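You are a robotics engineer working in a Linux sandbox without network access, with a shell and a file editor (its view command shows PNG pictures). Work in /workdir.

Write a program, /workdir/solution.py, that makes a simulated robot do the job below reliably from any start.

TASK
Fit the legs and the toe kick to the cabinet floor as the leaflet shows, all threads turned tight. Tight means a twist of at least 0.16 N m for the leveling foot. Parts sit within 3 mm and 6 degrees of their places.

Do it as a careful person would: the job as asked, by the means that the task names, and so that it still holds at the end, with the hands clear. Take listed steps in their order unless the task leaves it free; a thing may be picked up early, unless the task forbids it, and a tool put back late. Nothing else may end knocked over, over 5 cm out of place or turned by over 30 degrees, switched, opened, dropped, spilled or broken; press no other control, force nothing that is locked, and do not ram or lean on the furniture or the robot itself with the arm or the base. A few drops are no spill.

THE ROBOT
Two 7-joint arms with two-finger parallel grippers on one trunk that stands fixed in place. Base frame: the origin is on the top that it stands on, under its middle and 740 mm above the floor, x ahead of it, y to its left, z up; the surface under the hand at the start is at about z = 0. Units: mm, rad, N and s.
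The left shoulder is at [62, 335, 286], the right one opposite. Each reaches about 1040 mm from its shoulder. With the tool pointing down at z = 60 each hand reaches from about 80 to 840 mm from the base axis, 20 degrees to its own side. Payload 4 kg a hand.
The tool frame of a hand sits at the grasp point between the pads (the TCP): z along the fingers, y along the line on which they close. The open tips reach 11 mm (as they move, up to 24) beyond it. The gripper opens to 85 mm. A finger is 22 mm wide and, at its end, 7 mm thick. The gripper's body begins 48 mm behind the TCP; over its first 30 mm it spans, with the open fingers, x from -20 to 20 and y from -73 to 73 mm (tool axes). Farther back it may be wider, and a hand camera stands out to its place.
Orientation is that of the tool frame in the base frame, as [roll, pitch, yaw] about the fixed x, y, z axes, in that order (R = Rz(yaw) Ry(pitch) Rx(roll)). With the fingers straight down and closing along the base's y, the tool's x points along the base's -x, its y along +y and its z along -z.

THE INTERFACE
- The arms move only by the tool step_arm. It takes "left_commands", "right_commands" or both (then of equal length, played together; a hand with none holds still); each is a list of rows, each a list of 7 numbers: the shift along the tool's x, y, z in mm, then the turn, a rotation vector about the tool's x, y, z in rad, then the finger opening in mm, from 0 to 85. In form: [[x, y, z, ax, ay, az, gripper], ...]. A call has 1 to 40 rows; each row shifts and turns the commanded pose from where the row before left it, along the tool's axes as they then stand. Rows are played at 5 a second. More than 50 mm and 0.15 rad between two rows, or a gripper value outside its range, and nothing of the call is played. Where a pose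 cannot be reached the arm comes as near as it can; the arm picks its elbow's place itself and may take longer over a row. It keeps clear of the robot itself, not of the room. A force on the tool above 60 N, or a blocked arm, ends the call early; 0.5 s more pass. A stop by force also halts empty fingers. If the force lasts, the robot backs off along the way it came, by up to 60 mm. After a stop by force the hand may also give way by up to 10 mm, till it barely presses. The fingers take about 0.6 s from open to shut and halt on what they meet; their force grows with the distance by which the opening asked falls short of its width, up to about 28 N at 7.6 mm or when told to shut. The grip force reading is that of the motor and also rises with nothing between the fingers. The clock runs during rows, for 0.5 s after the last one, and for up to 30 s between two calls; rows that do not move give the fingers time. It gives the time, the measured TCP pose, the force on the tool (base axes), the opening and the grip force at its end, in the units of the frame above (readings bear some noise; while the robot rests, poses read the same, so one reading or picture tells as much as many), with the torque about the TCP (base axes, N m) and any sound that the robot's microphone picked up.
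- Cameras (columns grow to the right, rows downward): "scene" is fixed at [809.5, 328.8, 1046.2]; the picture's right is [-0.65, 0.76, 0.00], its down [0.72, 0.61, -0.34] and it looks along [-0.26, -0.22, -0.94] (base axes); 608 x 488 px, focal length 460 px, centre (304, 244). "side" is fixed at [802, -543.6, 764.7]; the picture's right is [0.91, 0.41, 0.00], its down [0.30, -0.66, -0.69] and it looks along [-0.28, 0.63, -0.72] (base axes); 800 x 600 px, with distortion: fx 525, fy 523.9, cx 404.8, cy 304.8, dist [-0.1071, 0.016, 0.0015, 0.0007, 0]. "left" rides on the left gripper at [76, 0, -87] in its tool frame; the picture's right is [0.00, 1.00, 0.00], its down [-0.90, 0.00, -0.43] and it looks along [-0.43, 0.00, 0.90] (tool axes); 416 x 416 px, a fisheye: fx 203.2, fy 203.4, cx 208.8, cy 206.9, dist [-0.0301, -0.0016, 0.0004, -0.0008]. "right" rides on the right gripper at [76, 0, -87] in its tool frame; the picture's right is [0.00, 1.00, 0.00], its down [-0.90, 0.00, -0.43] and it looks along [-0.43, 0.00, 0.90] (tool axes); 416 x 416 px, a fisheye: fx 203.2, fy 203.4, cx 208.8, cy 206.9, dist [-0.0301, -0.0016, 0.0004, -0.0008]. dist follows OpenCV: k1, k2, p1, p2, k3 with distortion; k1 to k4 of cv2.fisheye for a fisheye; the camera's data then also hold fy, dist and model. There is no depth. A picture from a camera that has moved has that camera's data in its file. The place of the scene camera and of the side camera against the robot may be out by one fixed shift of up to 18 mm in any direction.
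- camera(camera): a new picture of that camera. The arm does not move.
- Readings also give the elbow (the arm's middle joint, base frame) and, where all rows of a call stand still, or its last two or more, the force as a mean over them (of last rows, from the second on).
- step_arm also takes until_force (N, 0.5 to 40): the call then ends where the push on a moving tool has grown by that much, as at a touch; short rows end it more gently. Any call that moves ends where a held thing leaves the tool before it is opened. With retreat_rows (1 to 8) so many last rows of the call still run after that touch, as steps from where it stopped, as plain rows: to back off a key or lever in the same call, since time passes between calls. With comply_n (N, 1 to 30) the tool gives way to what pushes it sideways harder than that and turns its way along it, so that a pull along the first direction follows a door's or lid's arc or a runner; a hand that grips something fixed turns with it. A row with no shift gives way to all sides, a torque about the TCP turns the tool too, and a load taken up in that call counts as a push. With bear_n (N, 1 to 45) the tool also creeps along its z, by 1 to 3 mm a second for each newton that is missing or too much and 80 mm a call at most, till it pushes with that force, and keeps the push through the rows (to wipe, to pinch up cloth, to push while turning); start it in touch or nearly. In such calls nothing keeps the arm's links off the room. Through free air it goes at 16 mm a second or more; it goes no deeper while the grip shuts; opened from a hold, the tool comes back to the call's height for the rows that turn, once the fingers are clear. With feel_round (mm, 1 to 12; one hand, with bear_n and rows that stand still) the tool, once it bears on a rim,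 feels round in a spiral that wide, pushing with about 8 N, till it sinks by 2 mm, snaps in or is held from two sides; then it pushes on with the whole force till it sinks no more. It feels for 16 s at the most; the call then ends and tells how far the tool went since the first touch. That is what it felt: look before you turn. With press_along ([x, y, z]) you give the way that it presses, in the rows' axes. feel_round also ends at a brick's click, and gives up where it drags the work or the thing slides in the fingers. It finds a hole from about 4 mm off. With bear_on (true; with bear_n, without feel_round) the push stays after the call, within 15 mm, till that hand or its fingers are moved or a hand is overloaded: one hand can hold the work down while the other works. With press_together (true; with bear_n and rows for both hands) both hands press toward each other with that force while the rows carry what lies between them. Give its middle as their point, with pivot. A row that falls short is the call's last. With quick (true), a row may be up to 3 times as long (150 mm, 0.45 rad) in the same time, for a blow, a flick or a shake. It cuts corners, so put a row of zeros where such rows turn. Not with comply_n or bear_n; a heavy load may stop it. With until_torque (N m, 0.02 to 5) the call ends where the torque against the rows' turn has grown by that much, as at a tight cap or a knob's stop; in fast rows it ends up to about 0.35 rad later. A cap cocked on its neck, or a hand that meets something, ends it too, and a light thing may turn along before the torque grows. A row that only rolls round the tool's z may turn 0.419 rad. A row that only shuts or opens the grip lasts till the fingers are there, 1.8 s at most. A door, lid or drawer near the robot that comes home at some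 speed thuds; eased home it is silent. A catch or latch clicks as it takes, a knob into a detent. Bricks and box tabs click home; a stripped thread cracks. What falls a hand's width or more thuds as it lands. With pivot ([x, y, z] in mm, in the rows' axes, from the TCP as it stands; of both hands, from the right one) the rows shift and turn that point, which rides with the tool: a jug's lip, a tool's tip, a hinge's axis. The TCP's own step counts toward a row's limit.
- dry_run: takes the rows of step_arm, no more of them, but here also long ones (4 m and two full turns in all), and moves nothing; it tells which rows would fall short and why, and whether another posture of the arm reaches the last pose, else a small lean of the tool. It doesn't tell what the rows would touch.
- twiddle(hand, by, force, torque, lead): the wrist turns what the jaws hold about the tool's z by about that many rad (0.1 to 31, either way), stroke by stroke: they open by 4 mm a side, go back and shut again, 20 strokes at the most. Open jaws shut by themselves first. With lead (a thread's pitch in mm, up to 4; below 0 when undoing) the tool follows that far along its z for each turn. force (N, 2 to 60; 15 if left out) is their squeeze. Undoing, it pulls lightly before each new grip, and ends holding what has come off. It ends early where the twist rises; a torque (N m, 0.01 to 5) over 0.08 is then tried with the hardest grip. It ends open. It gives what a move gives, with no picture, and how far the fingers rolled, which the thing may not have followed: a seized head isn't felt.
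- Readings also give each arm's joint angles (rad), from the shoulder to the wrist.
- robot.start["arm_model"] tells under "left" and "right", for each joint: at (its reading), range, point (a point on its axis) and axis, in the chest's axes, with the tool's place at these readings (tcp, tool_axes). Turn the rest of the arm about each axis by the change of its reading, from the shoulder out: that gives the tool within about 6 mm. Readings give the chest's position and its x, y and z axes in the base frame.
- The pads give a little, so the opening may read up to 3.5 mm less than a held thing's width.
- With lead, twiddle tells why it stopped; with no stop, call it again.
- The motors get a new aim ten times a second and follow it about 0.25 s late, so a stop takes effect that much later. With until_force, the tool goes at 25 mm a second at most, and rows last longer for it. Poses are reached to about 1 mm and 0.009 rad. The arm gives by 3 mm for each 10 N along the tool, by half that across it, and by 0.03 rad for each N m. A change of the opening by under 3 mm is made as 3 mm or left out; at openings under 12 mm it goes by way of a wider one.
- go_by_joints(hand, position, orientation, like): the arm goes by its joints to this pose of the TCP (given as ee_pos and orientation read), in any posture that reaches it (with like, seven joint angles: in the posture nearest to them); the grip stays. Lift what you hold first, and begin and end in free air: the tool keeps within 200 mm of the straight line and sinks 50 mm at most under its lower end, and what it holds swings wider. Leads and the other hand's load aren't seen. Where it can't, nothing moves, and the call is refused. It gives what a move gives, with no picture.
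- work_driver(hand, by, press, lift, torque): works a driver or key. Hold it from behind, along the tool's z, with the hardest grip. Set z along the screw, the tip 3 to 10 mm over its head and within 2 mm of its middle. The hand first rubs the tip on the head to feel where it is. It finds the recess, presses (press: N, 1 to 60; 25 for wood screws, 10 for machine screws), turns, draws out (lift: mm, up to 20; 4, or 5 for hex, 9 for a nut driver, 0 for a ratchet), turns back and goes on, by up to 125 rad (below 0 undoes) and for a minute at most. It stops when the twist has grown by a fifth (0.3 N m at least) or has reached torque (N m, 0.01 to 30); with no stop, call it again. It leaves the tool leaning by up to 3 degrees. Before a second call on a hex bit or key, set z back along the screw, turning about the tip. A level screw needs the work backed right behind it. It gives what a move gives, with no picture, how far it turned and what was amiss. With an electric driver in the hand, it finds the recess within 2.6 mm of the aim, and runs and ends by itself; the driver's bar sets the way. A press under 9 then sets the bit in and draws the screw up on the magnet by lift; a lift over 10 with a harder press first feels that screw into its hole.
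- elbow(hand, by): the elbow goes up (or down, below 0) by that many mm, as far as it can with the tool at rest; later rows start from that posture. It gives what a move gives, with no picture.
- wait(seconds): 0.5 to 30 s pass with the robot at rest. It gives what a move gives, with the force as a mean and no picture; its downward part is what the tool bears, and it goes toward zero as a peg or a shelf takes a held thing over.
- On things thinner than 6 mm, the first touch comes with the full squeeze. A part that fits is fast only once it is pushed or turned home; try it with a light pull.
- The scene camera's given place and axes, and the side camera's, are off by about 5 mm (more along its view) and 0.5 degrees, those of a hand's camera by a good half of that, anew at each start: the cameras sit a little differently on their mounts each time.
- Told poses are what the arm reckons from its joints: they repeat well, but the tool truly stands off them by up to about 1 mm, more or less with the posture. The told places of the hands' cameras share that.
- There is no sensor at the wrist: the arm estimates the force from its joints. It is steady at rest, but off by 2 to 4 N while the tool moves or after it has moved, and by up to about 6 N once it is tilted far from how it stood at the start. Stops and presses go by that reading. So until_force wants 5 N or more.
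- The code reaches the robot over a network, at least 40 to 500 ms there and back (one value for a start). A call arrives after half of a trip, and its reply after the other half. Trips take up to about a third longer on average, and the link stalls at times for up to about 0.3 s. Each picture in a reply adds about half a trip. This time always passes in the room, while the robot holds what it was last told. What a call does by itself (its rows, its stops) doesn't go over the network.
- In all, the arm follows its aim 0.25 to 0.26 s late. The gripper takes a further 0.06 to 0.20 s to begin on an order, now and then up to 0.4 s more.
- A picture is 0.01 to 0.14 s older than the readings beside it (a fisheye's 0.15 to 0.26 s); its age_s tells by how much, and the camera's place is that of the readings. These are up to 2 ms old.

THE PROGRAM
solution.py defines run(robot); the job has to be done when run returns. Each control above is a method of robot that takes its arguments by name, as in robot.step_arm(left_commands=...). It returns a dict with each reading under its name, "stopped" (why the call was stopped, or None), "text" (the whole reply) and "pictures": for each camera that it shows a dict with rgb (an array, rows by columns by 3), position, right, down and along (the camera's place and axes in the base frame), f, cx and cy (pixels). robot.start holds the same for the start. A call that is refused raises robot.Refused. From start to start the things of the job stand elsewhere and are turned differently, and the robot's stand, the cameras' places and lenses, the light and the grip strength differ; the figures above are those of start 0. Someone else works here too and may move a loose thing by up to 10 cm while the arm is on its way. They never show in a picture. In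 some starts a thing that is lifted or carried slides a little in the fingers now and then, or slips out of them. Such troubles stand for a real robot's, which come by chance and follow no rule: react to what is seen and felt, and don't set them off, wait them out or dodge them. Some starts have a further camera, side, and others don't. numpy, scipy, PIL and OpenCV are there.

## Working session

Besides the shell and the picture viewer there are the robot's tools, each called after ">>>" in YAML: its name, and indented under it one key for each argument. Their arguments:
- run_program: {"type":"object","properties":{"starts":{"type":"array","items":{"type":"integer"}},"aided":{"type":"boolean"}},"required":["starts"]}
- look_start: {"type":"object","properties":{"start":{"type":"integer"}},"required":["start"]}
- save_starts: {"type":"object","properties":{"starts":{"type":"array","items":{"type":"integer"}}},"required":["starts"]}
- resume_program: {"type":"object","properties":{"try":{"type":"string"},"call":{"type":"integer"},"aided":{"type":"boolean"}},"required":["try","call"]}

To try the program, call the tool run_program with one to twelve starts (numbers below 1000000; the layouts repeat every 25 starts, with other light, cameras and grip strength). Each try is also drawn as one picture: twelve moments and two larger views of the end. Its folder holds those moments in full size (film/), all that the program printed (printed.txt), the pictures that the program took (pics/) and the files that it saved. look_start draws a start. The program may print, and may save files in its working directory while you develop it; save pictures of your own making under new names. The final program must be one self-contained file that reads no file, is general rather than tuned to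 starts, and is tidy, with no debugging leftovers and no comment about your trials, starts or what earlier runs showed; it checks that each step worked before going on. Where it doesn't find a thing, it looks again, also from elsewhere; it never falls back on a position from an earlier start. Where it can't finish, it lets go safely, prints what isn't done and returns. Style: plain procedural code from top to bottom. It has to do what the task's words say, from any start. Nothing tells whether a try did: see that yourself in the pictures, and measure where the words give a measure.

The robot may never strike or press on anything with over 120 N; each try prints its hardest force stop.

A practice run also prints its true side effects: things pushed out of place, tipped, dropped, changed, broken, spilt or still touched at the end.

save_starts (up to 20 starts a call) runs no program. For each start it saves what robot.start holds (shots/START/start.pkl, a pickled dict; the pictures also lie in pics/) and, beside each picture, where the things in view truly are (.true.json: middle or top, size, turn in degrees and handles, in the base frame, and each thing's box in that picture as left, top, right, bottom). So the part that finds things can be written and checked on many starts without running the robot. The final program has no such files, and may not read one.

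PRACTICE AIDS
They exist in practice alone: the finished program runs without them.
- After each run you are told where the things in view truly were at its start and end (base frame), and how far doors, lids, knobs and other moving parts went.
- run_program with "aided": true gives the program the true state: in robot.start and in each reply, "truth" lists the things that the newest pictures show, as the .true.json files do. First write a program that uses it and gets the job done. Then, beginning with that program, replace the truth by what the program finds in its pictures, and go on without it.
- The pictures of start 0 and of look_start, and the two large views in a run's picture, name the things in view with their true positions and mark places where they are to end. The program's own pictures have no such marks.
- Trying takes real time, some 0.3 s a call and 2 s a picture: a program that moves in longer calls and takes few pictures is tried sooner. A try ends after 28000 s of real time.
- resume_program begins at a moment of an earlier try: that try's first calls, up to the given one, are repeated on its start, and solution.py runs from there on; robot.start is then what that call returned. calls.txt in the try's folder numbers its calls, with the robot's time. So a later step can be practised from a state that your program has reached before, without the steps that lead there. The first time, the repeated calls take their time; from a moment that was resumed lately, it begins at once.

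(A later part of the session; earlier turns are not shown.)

```bash
cd /workdir; cat src/c_sight.py src/d_search.py
```

```text
# ---------------------------------------------------------------- pictures

def project(view, points, camera=None):
    """Where points lie in a hand camera's fisheye picture."""
    camera = view["camera"] if camera is None else camera
    local = (points - camera[:3, 3]) @ camera[:3, :3]
    off_axis = np.hypot(local[..., 0], local[..., 1]) + 1e-9
    angle = np.minimum(np.arctan2(off_axis, local[..., 2]), 1.5)
    k, square = view["dist"], angle * angle
    scale = angle * (1 + square * (k[0] + square * (k[1] + square * (k[2] + square * k[3])))) / off_axis
    return local[..., :2] * scale[..., None] * view["focal"] + view["centre"]


def sample(image, pixels, smooth=cv2.INTER_LINEAR):
    """The image's values at a two-dimensional array of pixels; zero outside it."""
    return cv2.remap(image, pixels.astype(np.float32), None, smooth)


def paint(mask, view, shape, pose, lowest=-np.inf):
    """Fills the shape's silhouette into a mask, without what lies under the lowest height."""
    points = apply(pose, shape["hull"])
    points[:, 2] = np.maximum(points[:, 2], lowest)
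    pixels = np.round(project(view, points) * 16).astype(np.int32)
    for first, last in shape["spans"]:
        cv2.fillConvexPoly(mask, cv2.convexHull(pixels[first:last]), 1, cv2.LINE_8, 4)
    return mask


def widened(mask, pixels):
    return cv2.dilate(mask, cv2.getStructuringElement(cv2.MORPH_ELLIPSE, (2 * pixels + 1,) * 2))


def view_of(picture, hand, tool, opening):
    told = frame(picture["position"])
    axes = np.stack([picture["right"], picture["down"], picture["along"]], 1)
    told[:3, :3] = Rotation.from_matrix(axes).as_matrix()
    return {"hand": hand, "told": told, "camera": told, "tool": tool, "opening": opening,
            "rgb": picture["rgb"], "dist": np.array(picture["dist"], float),
            "focal": np.array([picture["f"], picture.get("fy", picture["f"])], float),
            "centre": np.array([picture["cx"], picture["cy"]], float)}


def unhidden(view, margin):
    """The pixels inside the lens circle that the own gripper leaves free."""
    height, width = view["rgb"].shape[:2]
    gripper = gripper_shape(int(np.clip(round(view["opening"]), 0, 85)))["seen"]
    hidden = widened(paint(np.zeros((height, width), np.uint8), view, gripper, view["tool"]), margin)
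    rows, columns = np.ogrid[:height, :width]
    return (hidden == 0) & (np.hypot(columns - width / 2, rows - height / 2) < 0.475 * width)


def wood_colour(views):
    """The colour that this camera gives the table's wood."""
    spots = np.stack(np.meshgrid(np.arange(200, 680, 10), np.arange(-520, 520, 10), [0]), -1)[:, :, 0]
    colours = []
    for view in views:
        pixels = project(view, spots)
        colours.append(sample(view["rgb"], pixels)[sample(unhidden(view, 12).astype(np.uint8), pixels) > 0])
    colours = np.vstack(colours).astype(float)
    warmth = (colours[:, 0] - colours[:, 2]) / (colours[:, 0] + colours[:, 2] + 20)
    return np.median(colours[warmth > np.median(warmth)], axis=0)


def develop(job, view):
    """Adds the camera's true pose and the maps that the searches use, measured against the wood."""
    view["camera"] = view["told"] @ job["mounts"][view["hand"]]
    red, green, blue = np.moveaxis(cv2.GaussianBlur(view["rgb"].astype(np.float32), (0, 0), 0.7)
                                   / job["wood"][view["hand"]].astype(np.float32), 2, 0)
    grey = (blue + 0.02) / (red + 0.02)
    view["bright"], view["blue"] = (red + green + blue) / 3, blue
    view["woody"] = (1.75 * red - blue) / 0.75
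    view["light"] = (view["woody"] + view["bright"]) / 2
    view["dark"] = (np.clip(np.maximum(0.66 - view["light"], grey - red - 0.54) / 0.2, 0, 1)
                    * np.clip(0.4 + np.maximum((grey - 1.03) / 0.3, (0.34 - red) / 0.2), 0.3, 1))
    view["pale"] = np.clip((view["light"] - 0.9) / 0.35, 0, 1)
    view["paper"] = np.clip((grey - 1.2) / 0.15, 0, 1)
    view["white"] = np.clip((blue - 1.5) / 0.4, 0, 1) * view["paper"]
    view["orange"] = 0.35 + 0.65 * np.clip((0.93 - grey) / 0.09, 0, 1) * np.clip(red / 0.2 - 2.7, 0, 1)
    view["free"] = unhidden(view, 3).astype(np.float32)
    return view


# ---------------------------------------------------------------- fitting a model to its edges

def outline(shape, pose, view, others):
    """The points of the shape's visible outline and rims (own frame), the way out of it, and
    which of the points belong to the outline."""
    eye = view["camera"][:3, 3]
    own_eye = apply(inverse(pose), eye)
    edges, rims = shape["edges"], shape["rims"]
    facing = np.einsum("nij,nj->ni", edges[:, 2:], edges[:, 0] - own_eye)
    edges = edges[facing[:, 0] * facing[:, 1] < 0]
    rims = rims[(rims[:, 2] * unit(rims[:, 0] - own_eye)).sum(1) < -0.3]
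    both = np.vstack([edges, rims])
    points, is_edge = both[:, 0], np.arange(len(both)) < len(edges)
    out = unit(np.cross(both[:, 1], points - own_eye))
    out *= np.sign((out * (both[:, 3] + both[:, 2] * is_edge[:, None])).sum(1))[:, None]
    pixel = np.linalg.norm(points - own_eye, axis=1, keepdims=True) / view["focal"][0]
    beside = apply(pose, points + 3 * pixel * out)
    good = np.where(is_edge, np.isinf(entry_of_rays(shape, pose, eye, beside))
                    & np.isinf(entry_of_rays(shape, pose, eye, apply(pose, points + 0.3 * out))),
                    entry_of_rays(shape, pose, eye, apply(pose, points)) > 0.995)
    for other in others:
        entry = entry_of_rays(SHAPES[other["kind"]], other["pose"], eye, beside)
        good &= entry > 0.995
        if other["kind"] in DARK_PARTS:
            good &= ~is_edge | np.isinf(entry_of_rays(SHAPES[DARK_PARTS[other["kind"]]],
                                                      other["pose"], eye, beside))
    return points[good], out[good], is_edge[good]


def find_edges(view, shape, points, out, is_edge, reach):
    """Looks along the way out for the step from dark to light. Gives pixel, normal and weight."""
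    pixels = project(view, points)
    normals = unit(project(view, points + 0.5 * out) - pixels)
    steps = np.arange(-reach, reach + 0.01, 0.5)
    track = pixels[:, None] + normals[:, None] * steps[:, None]
    slope = np.gradient(np.where(is_edge[:, None], sample(view[shape["contrast"]], track, cv2.INTER_CUBIC),
                                 sample(view["bright"], track, cv2.INTER_CUBIC)), 0.5, axis=1)
    if not shape["dark"]:
        slope = 2 * np.abs(slope)
    best = (slope * np.exp(-0.5 * (steps / reach) ** 2))[:, 1:-1].argmax(1) + 1
    before, peak, after = (slope[np.arange(len(best)), best + shift] for shift in (-1, 0, 1))
    offset = steps[best] + np.clip(0.25 * (before - after) / np.minimum(before - 2 * peak + after, -1e-6),
                                   -0.5, 0.5)
    free = sample(view["free"], track).min(1) > 0.99
    weight = (peak >= np.maximum(before, after)) * np.clip((peak - 0.025) / 0.06, 0, 1)
    return (pixels + normals * offset[:, None])[free], normals[free], weight[free], free


def solve(shape, poses_at, views, slack, reaches, others=()):
    """Finds the values for which poses_at(values, view) = (camera, thing) fits the edges.

    slack tells how far from zero each value may well be. Also gives the share of the outline
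    that lies on an edge in the end.
    """
    slack = np.array(slack, float)
    values, nudges, matched = np.zeros(len(slack)), np.diag(np.minimum(slack * 0.01, 1e-2)), 0
    for reach in reaches:
        matrix, pull = np.diag(slack ** -2), -values * slack ** -2
        good = total = 0
        for view in views:
            camera, pose = poses_at(values, view)
            moved = dict(view, camera=camera)
            points, out, is_edge = outline(shape, pose, moved, others)
            if len(points) < 4:
                continue
            found, normals, weight, free = find_edges(moved, shape, apply(pose, points),
                                                      out @ pose[:3, :3].T, is_edge, reach)
            misses = np.array([((found - project(view, apply(pose, points[free]), camera)) * normals).sum(1)
                               for camera, pose in (poses_at(values + nudge, view)
                                                    for nudge in [0, *nudges])])
            rates = (misses[0] - misses[1:]) / nudges.diagonal()[:, None]
            good, total = good + (weight * (np.abs(misses[0]) < 1)).sum(), total + len(weight)
            weight = weight / (1 + (5 * misses[0] / reach) ** 2)
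            matrix += (rates * weight) @ rates.T
            pull += (rates * weight) @ misses[0]
        values = values + np.linalg.solve(matrix, pull)
        matched = good / max(total, 30)
    return values, matched


def fit(kind, pose, views, slack, others=(), about=None, reaches=(5, 4, 3, 2.5, 2.5)):
    """Fits a thing's pose. slack: mm along and degrees round the axes of the frame `about`."""
    if about is None:
        about = frame(apply(pose, SHAPES[kind]["middle"]))
    local = inverse(about) @ pose

    def poses_at(values, view):
        return view["camera"], about @ frame(values[:3], np.radians(values[3:])) @ local

    values, matched = solve(SHAPES[kind], poses_at, views, slack, reaches, others)
    return poses_at(values, views[0])[1], matched


def calibrate(job, hand, floor, views):
    """Finds how the hand's camera sits on its mount, together with the floor's pose."""
    def poses_at(values, view):
        return (view["camera"] @ frame(values[:3], np.radians(values[3:6])),
                floor @ frame((*values[6:8], 0), Z * np.radians(values[8])))

    values, matched = solve(SHAPES["sockets"], poses_at, views, [4, 4, 5, 0.4, 0.4, 0.4, 15, 15, 5],
                            (9, 8, 6, 4, 3, 2.5, 2.5))
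    job["mounts"][hand] = job["mounts"][hand] @ frame(values[:3], np.radians(values[3:6]))
    return poses_at(values, views[0])[1], matched


# ---------------------------------------------------------------- searching the table

CELL = 5
TABLE = np.stack(np.meshgrid(np.arange(40, 801, CELL), np.arange(-680, 681, CELL), indexing="ij"), -1)


def border(half_x, half_y, out):
    return opening_rim(rectangle(-half_x - out, half_x + out, -half_y - out, half_y + out), 0)[:, 0, :2]


def leaflet_sides(height, half):
    return [(97 - height * 193 / 266, side * half) for side in (1, -1)]


# What a big thing looks like from above: map, height, points, weight.
TEMPLATES = {
    "floor": [("white", 18, border(130, 150, -8), 0.6), ("white", 18, border(130, 150, 8), -0.6),
              ("dark", 34, SOCKETS, 0.3), ("dark", 34, [(102, 105), (102, -105)], 0.15),
              ("dark", 34, [(-102, 105), (-102, -105)], -0.15)],
    "rack": [("pale", 34, border(150, 130, -8), 1), ("pale", 34, border(150, 130, 8), -1),
             ("dark", 34, [(15, 0), (100, 0), (15, -85), (100, -85)], 0.4)],
    "stand": [("pale", 18, border(95, 100, -8), 1), ("pale", 18, border(95, 100, 8), -1),
              ("dark", 18, [(45, 45), (45, -45), (-45, 45), (-45, -45)], 0.4)],
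    "leaflet": [("paper", 5, [(x, y) for y in range(-200, 201, 10)], weight)
                for x, weight in ((90, 0.4), (107, -0.4))]
    + [("paper", height, leaflet_sides(height, half), weight)
       for height in (18, 34, 60, 90, 130) for half, weight in ((205, 0.12), (218, -0.12))],
}


def layer(views, key, height, cells=TABLE):
    """A map of the level at that height: the mean of what the views show there."""
    points = np.dstack([cells, np.full(cells.shape[:2], height)]).astype(np.float32)
    total = weights = 0
    for view in views:
        pixels = project(view, points)
        offset = view["camera"][:3, 3] - points
        weight = sample(view["free"], pixels) * offset[..., 2] ** 2 / (offset * offset).sum(-1)
        total, weights = total + weight * sample(view[key], pixels), weights + weight
    return (total / np.maximum(weights, 1.2)).astype(np.float32)


def find_big(kind, views, things=()):
    """The pose on the table at which a big thing's template fits best, and how well."""
    parts = TEMPLATES[kind] + [("taken", 0, 0.85 * SHAPES[kind]["edges"][::5, 0, :2], -3)]
    layers = {name: layer(views, *name) for name in {part[:2] for part in TEMPLATES[kind]}}
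    layers["taken", 0] = np.any([np.zeros(TABLE.shape[:2])] + [
        distance_to(SHAPES[thing["kind"]], thing["pose"], np.dstack([TABLE, np.full(TABLE.shape[:2], 5)])) < 0
        for thing in things], axis=0).astype(np.float32)
    best, pose, half = -np.inf, None, 50
    for heading in range(0, 360, 3):
        turn, score = turned(Z, heading), 0
        for key, height, points, weight in parts:
            cells = np.round(np.array(points) @ turn[:2, :2].T / CELL).astype(int) + half
            kernel = np.zeros((2 * half + 1,) * 2, np.float32)
            np.add.at(kernel, tuple(cells.T), weight / len(cells))
            score = score + cv2.filter2D(layers[key, height], -1, kernel, borderType=cv2.BORDER_CONSTANT)
        if score.max() > best:
            best = score.max()
            pose = frame((*TABLE.reshape(-1, 2)[score.argmax()], 0)) @ turn
    pose, _ = fit("sockets" if kind == "floor" else kind, pose, views, [5, 5, 0.01, 0.01, 0.01, 2], things)
    return pose, best


def top_below(things, place):
    """The height of the table, or of the flat thing, under a place."""
    return max([0] + [FLAT_TOPS[thing["kind"]] for thing in things if thing["kind"] in FLAT_TOPS
                      and distance_to(SHAPES[thing["kind"]], thing["pose"], [[*place[:2], 10]])[0] < -6])


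def patches_at(views, things, place, half, key="dark"):
    """Small pictures round a place: +1 where the colour is seen, -1 where it is not, and 0 where
    the place is hidden or a known thing accounts for the colour."""
    size, patches = 80, []
    for view in views:
        towards = place - view["camera"][:3, 3]
        distance = np.linalg.norm(towards)
        camera = frame(view["camera"][:3, 3], swing(Z, towards / distance))
        focal = distance * size / (2 * half)
        spread = (np.dstack(np.meshgrid(np.arange(size), np.arange(size))) - size / 2 + 1e-3) / focal
        angle = np.linalg.norm(spread, axis=2, keepdims=True)
        points = apply(camera, distance * np.dstack([spread / angle * np.sin(angle), np.cos(angle)]))
        pixels = project(view, points)
        known = sample(view["free"], pixels)
        if known[30:50, 30:50].mean() < 0.3 or towards[2] > -0.45 * distance:
            continue
        for thing in things:
            if thing["kind"] in TALL_THINGS:
                known *= entry_of_rays(SHAPES[thing["kind"]], thing["pose"], camera[:3, 3],
                                       points.reshape(-1, 3)).reshape(size, size) > 1
        patch = {"camera": camera, "focal": np.array([focal, focal]), "centre": size / 2,
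                 "dist": np.zeros(4), "distance": distance}
        colour = sample(view[key], pixels)
        if key == "dark":
            explained = np.zeros((size, size), np.uint8)
            for thing in things:
                if thing["kind"] in DARK_PARTS:
                    paint(explained, patch, SHAPES[DARK_PARTS[thing["kind"]]], thing["pose"])
            known *= 1 - widened(explained, 1)
        patches.append(dict(patch, votes=(2 * colour - 1) * known, known=known))
    return sorted(patches, key=lambda patch: patch["distance"])[:8]


def votes_for(kind, pose, patches, lowest=0):
    """The votes under the thing's silhouettes, and the most that there could have been."""
    votes = known = 0
    for patch in patches:
        inside = paint(np.zeros(patch["votes"].shape, np.uint8), patch, SHAPES[kind], pose, lowest) > 0
        votes, known = votes + patch["votes"][inside].sum(), known + patch["known"][inside].sum()
    return votes, known


def climb(kind, pose, patches, lowest, steps, freedoms=(0, 1, 5)):
    """Shifts and turns the thing, by ever smaller steps, for as long as it gains votes."""
    best, nudges = votes_for(kind, pose, patches, lowest)[0], np.eye(6)[list(freedoms)]
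    for step in steps:
        for _ in range(5):
            before = best
            for nudge in np.vstack([nudges, -nudges]) * step:
                middle = apply(pose, SHAPES[kind]["middle"])
                tried = (frame(middle + nudge[:3], nudge[3:] / SHAPES[kind]["radius"])
                         @ frame(-middle) @ pose)
                votes = votes_for(kind, tried, patches, lowest)[0]
                if votes > best and apply(tried, SHAPES[kind]["hull"])[:, 2].min() > -3:
                    best, pose = votes, tried
            if best == before:
                break
    return best, pose


def resting(kind, place, top, heading, tilt):
    """The pose of a part that rests on a level, with its middle over the place."""
    shape = SHAPES[kind]
    pose = turned(Z, heading) @ turned(Y if kind == "board" else X, tilt) @ frame(-shape["middle"])
    return frame((*place[:2], top - apply(pose, shape["hull"])[:, 2].min())) @ pose


def refine(kind, pose, views, things, slack=(3, 3, 3, 6, 6, 12), about=None, reaches=(5, 4, 3, 2.5, 2.5)):
    """Fits a part to its edges, trying the turns about its axis that look alike from afar."""
    if kind == "board":
        return fit(kind, pose, views, np.minimum(slack, (9, 9, 9, 0.2, 0.2, 1.5)), things, about, reaches)
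    pose, _ = fit(kind, pose, views, slack, things, about, reaches[:2])
    tries = [(*fit(kind, pose @ turned(Z, angle), views, slack, things, about, reaches[2:]), angle)
             for angle in LIKE_TURNS[kind]]
    return max(tries, key=lambda tried: tried[1] + 0.02 * (tried[2] == 0))[:2]


def alike(kind, first, second, limit=5):
    """Whether two poses put a part in the same place, whatever a round one's turn about its axis."""
    marks = [(0, 0, 0), (0, 0, 30)] + [(30, 0, 0)] * (kind in ("ring", "board"))
    return np.linalg.norm(apply(first, marks) - apply(second, marks), axis=1).max() < limit


def identify(place, kinds, views, things):
    """The part that best explains the dark patch, or the board's orange one, at a place, or None."""
    patches = patches_at(views, things, place, *((230, "orange") if "board" in kinds else (75, "dark")))
    if len(patches) < 2:
        return None
    top, found = top_below(things, place), []
    for kind in kinds:
        for tilt, sunk, odds in RESTS[kind]:
            headings = range(0, 360, 10) if kind in ("ring", "board") or tilt % 180 else [0]
            poses = [resting(kind, place, top - sunk, heading, tilt) for heading in headings if top >= sunk]
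            for first in range(0, len(poses), 6):
                pose = max(poses[first:first + 6], key=lambda pose: votes_for(kind, pose, patches[:5], top)[0])
                found.append((*climb(kind, pose, patches, top, (8, 4, 2)), kind, odds))
    found.sort(key=lambda item: -item[0] * item[3])
    found = [item for rank, item in enumerate(found)
             if not any(item[2] == other[2] and alike(item[2], item[1], other[1]) for other in found[:rank])]
    found = found[:6] + [(*climb(kind, pose, patches, top, (6, 3, 1.5), range(6)), kind, 0.75)
                         for _, pose, kind, _ in found[:2]]
    best, near = None, sorted(views, key=lambda view: np.linalg.norm(view["camera"][:3, 3] - place))[:8]
    for votes, pose, kind, odds in found:
        if votes < max(0.7 * found[0][0], 150):
            continue
        pose, matched = refine(kind, pose, near, things)
        votes, known = votes_for(kind, pose, patches, top)
        merit = votes * (0.3 + matched) * odds
        if best is None or merit > best["merit"]:
            best = {"kind": kind, "pose": pose, "merit": merit, "matched": matched,
                    "purity": votes / max(known, 1)}
    return best


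def lumps(views, things, cells, key="dark", radius=35):
    """The middles of lumps of a colour that no known thing accounts for, strongest first."""
    heights = np.arange(10, 115 if key == "orange" else 90, 12)
    volume = np.dstack([layer(views, key, height, cells) for height in heights])
    points = np.concatenate(np.broadcast_arrays(cells[:, :, None], heights[:, None] * [1, 1]), -1)[..., :3]
    for thing in things:
        near = np.linalg.norm(points - thing["pose"][:3, 3], axis=-1) < 2 * SHAPES[thing["kind"]]["radius"]
        near &= volume > 0.1
        volume[near] *= distance_to(SHAPES[thing["kind"]], thing["pose"], points[near]) > (
            8 if thing["kind"] not in ("rack", "stand") else 0)
    volume = np.clip(volume - 0.35, 0, 1)
    smooth = ndimage.gaussian_filter(volume.sum(2), 2)
    spots = []
    for cell in np.argwhere((smooth == ndimage.maximum_filter(smooth, radius // 5)) & (smooth > 0.3)):
        place = points[cell[0], cell[1], 0]
        for _ in range(3):
            weights = volume * (np.linalg.norm(points[..., :2] - place[:2], axis=-1) < radius)
            place = np.tensordot(weights, points, 3) / weights.sum()
        spots.append((smooth[tuple(cell)], place))
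    return [place for _, place in sorted(spots, key=lambda spot: -spot[0])]
```

```bash
cd /workdir; cat src/e_motion.py src/g_looks.py
```

```text
# ---------------------------------------------------------------- the arms

UPPER_ARM, FOREARM, WRIST_BEHIND = 420.9, 314.3, 309.5
SIDE = {"left": 1, "right": -1}


def pointing_down(place, heading=0.0, lean=0.0):
    """A tool pose with the camera towards the heading; a lean raises the camera's side."""
    return frame(place) @ turned(Z, heading) @ turned(X, 180) @ turned(Y, lean)


def tool_pose(job, hand):
    pose = frame(job["last"][hand + "_ee_pos"])
    pose[:3, :3] = Rotation.from_euler("xyz", job["last"][hand + "_orientation"]).as_matrix()
    return pose


def joints_of(job, hand):
    return np.array(job["last"][hand + "_joint angles"], float)


def arm_of(start, hand):
    told = start["arm_model"][hand]
    chest = frame(start["chest position"])
    chest[:3, :3] = np.array(start["chest axes"]).T
    tool = frame(told["tcp"])
    tool[:3, :3] = Rotation.from_matrix(np.array(told["tool_axes"]).T).as_matrix()
    points = apply(chest, told["point"])
    return {"at": np.array(told["at"]), "range": np.array(told["range"]), "tool": chest @ tool,
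            "points": points, "axes": unit(np.array(told["axis"]) @ chest[:3, :3].T),
            "shoulder": np.r_[points[0, :2], points[1, 2]]}


def forward(arm, joints):
    """The tool's pose at these joint angles."""
    pose = np.eye(4)
    for point, axis, angle in zip(arm["points"], arm["axes"], joints - arm["at"]):
        pose = pose @ frame(point, axis * angle) @ frame(-point)
    return pose @ arm["tool"]


def posture(arm, poses):
    """The joint angles for tool poses, with the elbow straight above the line to the wrist."""
    def dot(a, b):
        return (a * b).sum(-1)

    along, across = poses[..., :3, 2], -poses[..., :3, 1]
    wrist = poses[..., :3, 3] - WRIST_BEHIND * along - arm["shoulder"]
    span, out = np.linalg.norm(wrist, axis=-1), unit(wrist * (1, 1, 0))
    rise = np.arcsin(wrist[..., 2] / span) + np.arccos(
        np.clip((UPPER_ARM ** 2 + span ** 2 - FOREARM ** 2) / (2 * UPPER_ARM * span), -1, 1))
    upper = np.cos(rise)[..., None] * out + np.sin(rise)[..., None] * Z
    fore, elbow_axis = unit(wrist - UPPER_ARM * upper), np.cross(Z, out)
    hinge = unit(np.cross(fore, along))
    side = np.sign(arm["shoulder"][1])
    return np.stack([-side * np.arctan2(out[..., 1], out[..., 0]), np.pi / 2 - rise, 0 * rise,
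                     np.arccos(dot(upper, fore).clip(-1, 1)),
                     side * np.arctan2(dot(hinge, np.cross(fore, elbow_axis)), dot(hinge, elbow_axis)),
                     np.arccos(dot(fore, along).clip(-1, 1)),
                     side * np.arctan2(dot(across, np.cross(along, hinge)), dot(across, hinge))], axis=-1)


def strain(arm, poses):
    """How hard each pose is for the arm: 0 with ease, infinite near a stop or a singular posture."""
    angles = np.abs(posture(arm, poses))
    angles[..., 1] = posture(arm, poses)[..., 1]
    shares = np.array([(angles[..., joint] - easy) / (limit - easy) for joint, easy, limit in (
        (0, 0.8, 1.3), (1, 0.3, 0.1), (3, 0.9, 0.45), (3, 2.1, 2.42), (4, 0.7, 1.5),
        (5, 0.7, 0.35), (5, 1.7, 1.92), (6, 1.2, 2.7))]).clip(0)
    return np.where(shares.max(0) < 1, (shares ** 2).sum(0), np.inf)


def line(start, end, step):
    """Evenly spaced poses from start to end."""
    shift, turn = end[:3, 3] - start[:3, 3], rotation_vector(end @ inverse(start))
    count = int(max(np.linalg.norm(shift) / step, np.linalg.norm(turn) / 0.12)) + 1
    return [frame(start[:3, 3] + shift * share, turn * share) @ frame(-start[:3, 3]) @ start
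            for share in np.arange(1, count + 1) / count]


def play(job, hand, poses, opening=None, **options):
    """Moves the tool through the poses. Returns why it stopped early, or None."""
    if opening is not None:
        job["opening"][hand] = float(opening)
    before, rows = tool_pose(job, hand), []
    for pose in poses:
        step = inverse(before) @ pose
        rows.append([*step[:3, 3].tolist(), *rotation_vector(step).tolist(), job["opening"][hand]])
        before = pose
    for first in range(0, len(rows), 40):
        job["last"] = job["robot"].step_arm(**{hand + "_commands": rows[first:first + 40]}, **options)
        if job["last"]["stopped"]:
            return job["last"]["stopped"]
    return None


def move(job, hand, goal, opening=None, step=30, **options):
    """A straight move."""
    return play(job, hand, line(tool_pose(job, hand), goal, step) + ([] if options else [goal]),
                opening, **options)


def swing_to(job, hand, goal):
    """A move by the joints, through free air. Returns why it failed, or None."""
    try:
        job["last"] = job["robot"].go_by_joints(
            hand=hand, position=goal[:3, 3].tolist(), like=posture(job["arms"][hand], goal).tolist(),
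            orientation=Rotation.from_matrix(goal[:3, :3]).as_euler("xyz").tolist())
    except job["robot"].Refused as refusal:
        return f"refused: {refusal}"
    return job["last"]["stopped"]


# ---------------------------------------------------------------- getting about and looking

NEEDED = {"tube": 4, "ring": 2, "foot": 4, "board": 1}
# Place and heading of the left hand for the pictures of the table; the right one mirrors them.
SURVEY = [(590, 480, 270, 90), (380, 430, 230, 100), (440, 290, 270, 90), (620, 290, 270, 90),
          (590, 120, 270, 90), (400, 130, 270, 90), (350, -10, 270, 90), (540, -20, 270, 90),
          (390, 210, 270, -90), (560, 440, 270, -90)]
# The same, from the floor's middle, for the pictures that tell how the camera sits.
FLOOR_VIEWS = [(0, 100, 190, -90), (0, -10, 130, -90), (-60, 0, 130, 0), (0, 10, 130, 90), (-80, 60, 200, 0)]


def others(job, *left_out):
    return [thing for thing in job["things"] if not any(thing is out for out in left_out)]


def middle_of(part):
    return apply(part["pose"], SHAPES[part["kind"]]["middle"])


def missing_kinds(job):
    return [kind for kind, count in NEEDED.items() if sum(t["kind"] == kind for t in job["things"]) < count]


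def look(job, hand):
    picture = job["robot"].camera(camera=hand)["pictures"][hand]
    view = view_of(picture, hand, tool_pose(job, hand), job["last"][hand + "_grip_width"])
    return develop(job, view) if hand in job["wood"] else view


def set_fingers(job, hand, opening):
    return play(job, hand, [tool_pose(job, hand)], opening)


def travel(job, hand, goal, opening=None, load=None):
    """Takes the tool to a goal on a free way. Returns why it failed, or None."""
    opening = job["opening"][hand] if opening is None else opening
    widest = job["last"][hand + "_grip_width"] if load else max(opening, job["opening"][hand])
    stop = "no free way"
    for refusals in range(3):
        corners = next(itertools.islice(routes(job, hand, goal, widest, load), refusals, None), None)
        if corners is None:
            break
        stop = None
        if corners[0][2, 3] > tool_pose(job, hand)[2, 3] + 3:
            stop = move(job, hand, corners[0], opening)
        elif opening != job["opening"][hand]:
            stop = set_fingers(job, hand, opening)
        for corner in corners[1:]:
            stop = stop or swing_to(job, hand, corner)
        if corners[-1][2, 3] > goal[2, 3] + 1:
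            stop = stop or move(job, hand, goal)
        if not (stop or "").startswith("refused"):
            break
    if not stop and np.linalg.norm((tool_pose(job, hand) - goal)[:3, 3]) > 8:
        stop = "fell short"
    return stop


def park(job, hand):
    """Takes the hand up and to its own side, out of the other's way."""
    goal = pointing_down((480, SIDE[hand] * 420, 290))
    if np.abs(tool_pose(job, hand) - goal).max() > 10 and travel(job, hand, goal, 85):
        move(job, hand, raised(job["arms"][hand], tool_pose(job, hand), 290))
        swing_to(job, hand, goal)


def work_with(job, hand):
    park(job, HANDS[1 - HANDS.index(hand)])


def tour(job, hand, stations, origin=(0, 0, 0), load=None):
    """Pictures from a list of places and headings, as far as the hand gets to them."""
    poses = [pointing_down(np.add(origin, (x, SIDE[hand] * y, z)), SIDE[hand] * heading)
             for x, y, z, heading in stations]
    return [look(job, hand) for pose in poses
            if np.isfinite(strain(job["arms"][hand], pose)) and not travel(job, hand, pose, load=load)]


def look_at(job, hand, place, views, part=None):
    """Adds to the views one of the place from a new side."""
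    for pose in itertools.islice(viewpoints(job, hand, np.array(place), views, part), 3):
        if not travel(job, hand, pose):
            return views + [look(job, hand)]
    return views


def shift_floor(job, pose):
    """Gives the floor a new pose; what is fitted to it goes along."""
    change = frame(pose[:3, 3] * (1, 1, 0)) @ turned(Z, yaw_of(pose)) @ inverse(job["floor"]["pose"])
    for thing in job["things"]:
        if thing is job["floor"] or "socket" in thing:
            thing["pose"] = change @ thing["pose"]


def check_floor(job, views):
    """Updates the floor's pose from close views. False if it is not where it was."""
    pose, matched = fit("sockets", job["floor"]["pose"], views, (3, 3, 0.01, 0.01, 0.01, 1),
                        others(job, job["floor"]), reaches=(7, 5, 3, 2.5, 2.5))
    if matched > 0.35:
        shift_floor(job, pose)
    return matched > 0.35


def find_floor(job, views):
    pose, quality = find_big("floor", views, others(job, job["floor"]))
    if quality > 0.5:
        shift_floor(job, pose)
    return quality > 0.5


def find_parts(job, views, cells):
    """Adds the missing parts that the views show over these cells of the table, and returns them."""
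    added = []
    for group, key, radius in ((["board"], "orange", 200), (["tube", "ring", "foot"], "dark", 35)):
        for place in lumps(views, job["things"], cells, key, radius) if set(group) & {*missing_kinds(job)} else []:
            kinds = [kind for kind in missing_kinds(job) if kind in group]
            if kinds and all(np.linalg.norm(middle_of(part) - place) > 25 for part in added):
                part = identify(place, kinds, views, job["things"])
                if part and part["purity"] > 0.3 and (part["matched"] > 0.3 or key == "orange"):
                    added.append(part)
                    job["things"].append(part)
    return added


def calibrate_cameras(job, views):
    """Measures the cameras' colours and how they sit. False if the floor is not to be seen."""
    for hand in HANDS:
        job["wood"][hand] = wood_colour([view for view in views if view["hand"] == hand])
    if not find_floor(job, [develop(job, view) for view in views]):
        return False
    for hand in HANDS[::-1]:
        work_with(job, hand)
        close = tour(job, hand, FLOOR_VIEWS, job["floor"]["pose"][:3, 3])
        own = close + [develop(job, view) for view in views if view["hand"] == hand]
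        mount = job["mounts"][hand]
        if calibrate(job, hand, job["floor"]["pose"], own)[1] < 0.45:
            job["mounts"][hand] = mount
            return False
    return True


def survey(job):
    """Looks over the whole table and finds everything anew that is not fitted."""
    views = []
    for hand in HANDS:
        work_with(job, hand)
        views += tour(job, hand, SURVEY)
    if len(views) < 6:
        return
    job["calibrated"] = job["calibrated"] or calibrate_cameras(job, views)
    job["things"] = [thing for thing in job["things"]
                     if thing["kind"] in ("arm base", "floor") or "socket" in thing]
    if not find_floor(job, [develop(job, view) for view in views]):
        return
    for kind in ("rack", "stand", "leaflet"):
        pose, quality = find_big(kind, views, job["things"])
        if quality > 0.4:
            job["things"].append({"kind": kind, "pose": pose})
    find_parts(job, views, TABLE)


def search_near(job, hand, part, views=()):
    """Forgets where a part was, and looks for it round that place."""
    job["things"], place, views = others(job, part), middle_of(part), list(views)
    for _ in range(4 - len(views)):
        views = look_at(job, hand, (*place[:2], 70), views)
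    first = np.clip((place[:2] - TABLE[0, 0]) // CELL - 40, 0, None).astype(int)
    cells = TABLE[first[0]:first[0] + 81, first[1]:first[1] + 81]
    for found in find_parts(job, views, cells) if views and cells.size else []:
        found["failures"] = part.get("failures", 0)
        if np.linalg.norm((middle_of(found) - place)[:2]) < 25 and found["kind"] != "board":
            found["seen by"] = hand


def inspect(job, hand, part):
    """Measures a loose part from close by, or finds where it has gone."""
    work_with(job, hand)
    views = []
    for mark in (MARKS[part["kind"]] * 2)[:2]:
        views = look_at(job, hand, apply(part["pose"], mark), views, part)
    pose, matched = refine(part["kind"], part["pose"], views, others(job, part)) if views else (None, 0)
    if matched > (0.45 if part["kind"] == "board" else 0.6):
        part["pose"], part["seen by"] = pose, hand
    else:
        search_near(job, hand, part, views)
```

```bash
cd /workdir; cat dev/wrap.py dev/lib.py dev/t7.py dev/t13.py dev/lg.sh; ls dev; ls runs | tail -40
```

```text
# ======================================================================== development wrapper
import pickle as _pk, time as _tm, traceback as _tb
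np.set_printoptions(precision=2, suppress=True, linewidth=200)
_NM={'cabinet floor':'floor','foot rack':'rack','leg stand':'stand','cabinet leg leaflet':'leaflet','toe kick board':'board','leg tube':'tube','leveling foot':'foot','toe kick ring':'ring'}
_S={'t':0,'truth':None,'depth':0,'n':0,'log':None,'rec':None,'job':None}
def _log(*a):
    _S['log'].write('[%6.1f #%d] '%(_S['t'],_S['n'])+'  '*_S['depth']+' '.join(str(x) for x in a)+'\n'); _S['log'].flush()
def _ps(P): return '(%.1f %.1f %.1f|y%.1f t%.1f)'%(*P[:3,3],yaw_of(P),tilt_of(P))
def _vs_truth(kind,P):
    T=[o for o in (_S['truth'] or []) if _NM[o['name']]=={'sockets':'floor','hooks':'board'}.get(kind,kind)]
    if not T: return ''
    m=apply(P,SHAPES[{'sockets':'floor','hooks':'board'}.get(kind,kind)]['middle']); o=min(T,key=lambda o:np.linalg.norm(m-o['centre'])); per={'tube':90,'foot':30}.get(kind,360)
    return ' err%s dyaw %.1f truetilt %s'%((m-o['centre']).round(1),(yaw_of(P)+90-o['yaw']+per/2)%per-per/2,o.get('tilt'))
def _fmt(x):
    if isinstance(x,np.ndarray) and x.shape==(4,4): return _ps(x)
    if isinstance(x,dict):
        if 'robot' in x: _S['job']=x; return ''
        if 'grip' in x: return 'plan<%s w%.0f o%.0f cost%.1f lean%.0f>'%(x['hand'],x['width'],x['opening'],x['cost'],180-tilt_of(x['grip']))
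        if 'kind' in x: return x['kind']+_ps(x['pose'])+(' m%.2f p%.2f'%(x['matched'],x['purity']) if 'matched' in x and _S.get('infit')==0 and _S.pop('full',0) else '')
        if 'rgb' in x: return 'view'
    if isinstance(x,(list,tuple)): return '['+' '.join(_fmt(y) for y in x)+']' if len(x)<5 else '[%d]'%len(x)
    if isinstance(x,(float,np.floating)): return '%.2f'%x
    if callable(x): return 'fn'
    return str(x) if not isinstance(x,np.ndarray) or x.size<8 else 'arr'
def _trace(name,enter=True):
    f=globals()[name]
    def g(*a,**k):
        s=' '.join(_fmt(x) for x in a)
        if enter: _log('>',name,s)
        _S['depth']+=1
        try: r=f(*a,**k)
        finally: _S['depth']-=1
        if not enter or r is not None: _log('<',name,'' if enter else s,'=>',_fmt(r))
        return r
    globals()[name]=g
def _tracefit(name):
    f=globals()[name]
    def g(kind,pose,views,*a,**k):
        _S['infit']=_S.get('infit',0)+1
        try: r=f(kind,pose,views,*a,**k)
        finally: _S['infit']-=1
        if not _S['infit']: _log(name,kind,len(views),_ps(r[0]),'m%.2f'%r[1],'d',(r[0]-pose)[:3,3].round(1),_vs_truth(kind,r[0]))
        return r
    globals()[name]=g
def _traceid():
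    f=identify
    def g(place,kinds,*a):
        _S['infit']=_S.get('infit',0)+1
        try: r=f(place,kinds,*a)
        finally: _S['infit']-=1
        _S['full']=1; _log('identify',place.round(),_fmt(r),_vs_truth(r['kind'],r['pose']) if r else ''); return r
    globals()['identify']=g
for _n in ('survey','search_near','inspect','take','insert','push_in','confirm','lay_down','set_down','tighten','hang_board','fit_part','calibrate_cameras'): _trace(_n)
for _n in ('lower','measure_in_hand','choose','calibrate','find_big'): _trace(_n,False)
_tracefit('fit'); _tracefit('refine'); _traceid()
_travel=travel
def travel(job,hand,goal,*a,**k):
    r=_travel(job,hand,goal,*a,**k)
    if r: _log('TRAVEL FAILED',hand,_ps(goal),r)
    return r
class _Robot:
    def __init__(s,r): s.r=r; s.start=r.start; s.Refused=r.Refused; _pk.dump(r.start,_S['rec'])
    def __getattr__(s,name):
        def call(**k):
            _S['n']+=1
            try: r=getattr(s.r,name)(**k)
            except s.Refused as e:
                _log('REFUSED',name,e); _pk.dump((name,k,str(e)),_S['rec']); raise
            _pk.dump((name,k,r),_S['rec']); _S['rec'].flush()
            if name=='camera': _S['truth']=r.get('truth')
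            t0=_S['t']; _S['t']=r.get('time',_S['t'])
            if name!='camera':
                h=k.get('hand') or ('left' if 'left_commands' in k else 'right')
                extra=[l for l in r['text'].split('\n') if l and not l.startswith(('left_','right_','chest','time','left joints','right joints'))]
                opts={a:b for a,b in k.items() if a in('until_force','feel_round','bear_n','by')}
                if r['stopped'] or extra or 'feel_round' in k or _S.get('verbose'):
                    extra=[l.split('; the commanded')[0].replace('the force on the tool changed by as much as was asked','TOUCH') for l in extra]; _log('  *',name,h,opts,'p',np.array(r[h+'_ee_pos']),'F',np.array(r[h+'_force']),'w',r[h+'_grip_width'],'dt%.1f'%(_S['t']-t0),*extra)
            return r
        return call
_run=run
def run(robot):
    _S['log']=open('log.txt','w'); _S['rec']=open('rec.pkl','wb')
    try: _run(_Robot(robot))
    except SystemExit: pass
    except Exception: _log(_tb.format_exc()); print(_tb.format_exc()[-900:])
    print('time',_S['t'],'calls',_S['n'],'cpu',round(_tm.process_time()))
import os as _os
def _dumpjob(job):
    _pk.dump({k:v for k,v in job.items() if k!='robot'},open('job_%d.pkl'%_S['n'],'wb'))
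def _saving(name):
    f=globals()[name]
    def g(job,*a,**k):
        if name=='hang_board': job['dev']=a
        _dumpjob(job); return f(job,*a,**k)
    globals()[name]=g
for _n in ('fit_part','tighten','hang_board'): _saving(_n)
_prepare=prepare
def prepare(robot):
    if robot.start.get('time',0)<1: return _prepare(robot)
    def gap(f):
        l=_pk.load(open(f,'rb'))['last']; return sum(np.abs(np.subtract(l[k],robot.start[k])).sum() for k in ('left_ee_pos','right_ee_pos'))+abs(l['time']-robot.start['time'])/10
    f=min(['/workdir/runs/'+x for x in open('/workdir/dev/resume.txt').read().split()],key=gap); job=_pk.load(open(f,'rb')); job['robot']=robot; print('resume',f,round(gap(f),1))
    _S['n']=int(f.split('job_')[1][:-4]); _S['t']=robot.start['time']
    if 'experiment' in globals(): experiment(job); job['calibrated']=False
    return job
import glob,pickle,sys,time
for _f in sorted(glob.glob('/workdir/src/[a-z]_*.py')): exec(compile(open(_f).read(),_f,'exec'))
sys.path.insert(0,'/workdir/dev')
from cam import gam,grid
np.set_printoptions(precision=2,suppress=True,linewidth=200)
def loadview(f):
    p,t=pickle.load(open(f,'rb')); v=view_of(p,p['hand'],p['tool'],p['width']); v['truth']=t; v['name']=f.split('/')[-1][:-4]; return v
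def loadrun(d):
    job={'mounts':{h:np.eye(4) for h in HANDS}}
    sv=[loadview(f) for f in sorted(glob.glob(d+'/sv_*.pkl'))]; cal=[loadview(f) for f in sorted(glob.glob(d+'/cal_*.pkl'))]
    job['wood']={h:wood_colour([v for v in sv if v['hand']==h]) for h in HANDS}
    for v in sv+cal: develop(job,v)
    T={}
    for v in sv+cal:
        for o in v['truth']: T.setdefault((o['name'],tuple(np.round(np.array(o['centre'])/30))),o)
    return job,sv,cal,list(T.values())
RUNS=['/workdir/runs/012_start26']+sorted(glob.glob('/workdir/runs/013_*'))
def overlay(v,things,s=2,others=()):
    im=cv2.resize(gam(v['rgb'][...,::-1],0.7),None,fx=s,fy=s,interpolation=cv2.INTER_CUBIC)
    for k,T in things:
        P,o,_=outline(SHAPES[k],T,v,others)
        for a in project(v,apply(T,P)): cv2.circle(im,tuple(((a+.5)*s).astype(int)),1 if s>2 else 0,(0,255,0),-1)
    return im
def crop(im,v,p,s,size):
    c=(project(v,np.array(p,float))*s).astype(int).clip(size//2,int(416*s)-size//2); return im[c[1]-size//2:c[1]+size//2,c[0]-size//2:c[0]+size//2]
def records(d):
    f=open(glob.glob(f'/workdir/runs/*{d}*/rec.pkl')[-1] if not d.startswith('/') else d+'/rec.pkl','rb'); L=[]
    try:
        while True: L.append(pickle.load(f))
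    except (EOFError,pickle.UnpicklingError): pass
    return L
def recviews(d):
    """views by call number"""
    L=records(d); job={'last':L[0]}; V={}
    for n,(name,k,r) in enumerate(L[1:],1):
        if isinstance(r,str): continue
        if name=='camera':
            h=k['camera']; V[n]=view_of(r['pictures'][h],h,tool_pose(job,h),job['last'][h+'_grip_width']); V[n]['truth']=r.get('truth')
        else: job['last']=r
    return V
def recjob(d):
    V=recviews(d); L=list(V.values()); sv=L[:20]
    job={'mounts':{h:np.eye(4) for h in HANDS},'wood':{h:wood_colour([v for v in sv if v['hand']==h]) for h in HANDS}}
    for v in L[:30]: develop(job,v)
    F,q=find_big('floor',sv)
    for h in HANDS: calibrate(job,h,F,[v for v in L[:30] if v['hand']==h])
    for v in L: develop(job,v)
    job['F']=F
    return job,V
def loadjob(d,n=None):
    f=sorted(glob.glob(f'/workdir/runs/*{d}*/job_{n or "*"}.pkl'),key=lambda f:int(f.split('job_')[1][:-4]))[-1]
    return pickle.load(open(f,'rb'))
from lib import *
import json
NM={'cabinet floor':'floor','foot rack':'rack','leg stand':'stand','cabinet leg leaflet':'leaflet','toe kick board':'board','leg tube':'tube','leveling foot':'foot','toe kick ring':'ring'}
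def world(s):
    st=pickle.load(open(f'/workdir/shots/{s}/start.pkl','rb')); T={}
    for f in glob.glob(f'/workdir/shots/{s}/pics/*.true.json'):
        for o in json.load(open(f))['things']: T[(o['name'],tuple(o['centre']))]=o
    things=[{'kind':'arm base','pose':frame((60,s*330,0))} for s in(1,-1)]
    rng=np.random.default_rng(s)
    for o in T.values():
        k=NM[o['name']]; c=np.array(o['centre']); tl=o.get('tilt',0)
        P=turned(Z,o['yaw']-90)
        if tl: P=turned(Z,rng.uniform(0,360))@turned(X,tl)@turned(Z,15 if k=='foot' else 0)
        P=frame(c)@P@frame(-SHAPES[k]['middle'])
        if k in('floor','rack','stand','leaflet'): P[2,3]=0
        things.append({'kind':k,'pose':P})
    job={'arms':{h:arm_of(st,h) for h in HANDS},'things':things,'floor':[t for t in things if t['kind']=='floor'][0],'last':{}}
    return job
def setpose(job,h,P,q):
    job['last'][h+'_ee_pos']=P[:3,3]; job['last'][h+'_orientation']=Rotation.from_matrix(P[:3,:3]).as_euler('xyz'); job['last'][h+'_joint angles']=q
def park(job,h):
    P=pointing_down((480,SIDE[h]*420,290)); setpose(job,h,P,posture(job['arms'][h],P)); assert np.abs(forward(job['arms'][h],joints_of(job,h))-P).max()<8
def go(job,h,G,op,load=None,tag=''):
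    if op and next(routes(job,h,G,op,load),None) is None: print('      NO ROUTE',tag,tool_pose(job,h)[:3,3],G[:3,3],joints_of(job,h))
    q=posture(job['arms'][h],G); assert np.abs(forward(job['arms'][h],q)-G).max()<12 or not np.isfinite(strain(job['arms'][h],G)),(q,G)
    setpose(job,h,G,q)
def lean(P): return round(180-tilt_of(P))
if __name__=='__main__':
  for s in map(int,sys.argv[1:]):
    job=world(s); t=time.time(); out=f'{s}:'
    for kind,socks in (('tube',[0,2,1,3]),('ring',[1,0]),('foot',[1,3,0,2]),('board',[0])):
        out+=' | '+kind
        for so in socks:
          for attempt in range(4):
            for h in HANDS: park(job,h)
            parts=[p for p in job['things'] if p['kind']==kind and 'socket' not in p]
            opts=[(pl,p) for p in parts for pl in itertools.islice(plans(job,p,seat_goals(job,kind,so)),1)]; direct=bool(opts)
            if not opts: opts=[(pl,p) for p in parts for pl in itertools.islice(plans(job,p,rest_goals(job,p)),1)]
            if not opts: out+=' NONE'; break
            pl,p=min(opts,key=lambda o:o[0]['cost']); h=pl['hand']; take=p['pose']@pl['grip']; put=pl['goal']@pl['grip']
            taken=[]
            for i in range(2):
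                place=apply(p['pose'],(-14,(105,-105)[i],52) if kind=='board' else SHAPES[kind]['middle'])
                v=next(viewpoints(job,h,place,taken if kind!='board' else [],p),None)
                if v is None: print('      NO VIEW',kind,place); continue
                go(job,h,v,85,tag='look'); taken.append({'camera':v@frame((76,0,-87))})
            go(job,h,backed(take,60),pl['opening'],tag='pre'); go(job,h,take,0); p['held']=inverse(pl['grip'])
            go(job,h,shifted(take,Z*80),0); go(job,h,hover_over(put,kind) if kind!='board' else shifted(put,(12,0,40)),pl['width'],p,tag='hover '+kind); go(job,h,put,0); p['pose']=pl['goal']
            go(job,h,backed(put,60),0); j3=joints_of(job,h)[2]; go(job,h,pointing_down((480,SIDE[h]*420,290)),85,tag='park')
            out+=f" {h[0]}{lean(take)}>{lean(put)}"+('' if direct else f'(re{round(tilt_of(pl["goal"]))})')+(f'!j3={j3:.1f}' if abs(j3)>.6 else '')+('w' if pl['width']>50 else '')
            if direct:
                p['socket']=so
                if kind=='foot': p['pose']=shifted(p['pose'],-12*Z)
                break
    print(out,round(time.time()-t))
from lib import *
job=loadjob('017_start26',193)
p=[t for t in job['things'] if t['kind']=='tube' and 'socket' not in t and abs(t['pose'][1,3])<50][0]
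print([(t['kind'],t.get('socket')) for t in job['things'] if t['kind']=='tube'])
def lean(P): return round(180-tilt_of(P))
for hd in range(0,360,30):
    p['pose']=resting('tube',job['floor']['pose'][:3,3],18,hd,90); t=time.time(); out=[]
    for name,goals in [('up',[g for g in rest_goals(job,p) if tilt_of(g[0])<5])]+[(s,seat_goals(job,'tube',s)) for s in (1,3)]:
        l=next(plans(job,p,goals),None)
        out.append((name,l and (l['hand'],round(float(l['cost']),1),lean(p['pose']@l['grip']),lean(l['goal']@l['grip']))))
    print(hd,'top towards',p['pose'][:2,2].round(1),out,round(time.time()-t,1))
#!/bin/sh
# lg.sh run from_t to_t [width]
awk -v a=$2 -v b=$3 '{t=substr($0,2,6)+0} t>=a&&t<=b' /workdir/runs/*$1/log.txt | grep -v "find_big\|fit rack\|fit stand\|fit leaflet\|> push_in\|< measure_in\|> confirm\|> insert\|> take\|fit sockets.* m0\.[5-9]" | sed 's/truetilt/tt/; s/step_arm //; s/stopped in row/row/; s/ (\(left\|right\) hand)//; s/< lower.*) \([0-9] [0-9]* =>\)/lower \1/; s/  */ /g; s/\[ /[/g' | cut -c1-${4:-170}
base.py
cam.py
cams.pkl
d1.py
d2.py
dims.py
e1.py
e2.py
e3.py
e4.py
e5.py
e6.py
e7.py
ed.py
lg.sh
lib.py
mont.py
p1.py
resume.txt
t1.py
t10.py
t11.py
t12.py
t13.py
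t2.py
t3.py
t4.py
t5.py
t6.py
t7.py
t8.py
t9.py
wrap.py
x1.py
x1run.py
x2run.py
x3.py
003_start3
004_start0
005_start0
006_start0
007_start2
008_start7
009_start13
009_start9
010_start13
012_start26
013_start28
013_start29
013_start39
013_start44
013_start46
013_start49
014_start26
015_start25
016_start25
017_start25
017_start26
017_start27
017_start30
017_start31
017_start32
018_start27
019_start27
020_start27
021_start27
```

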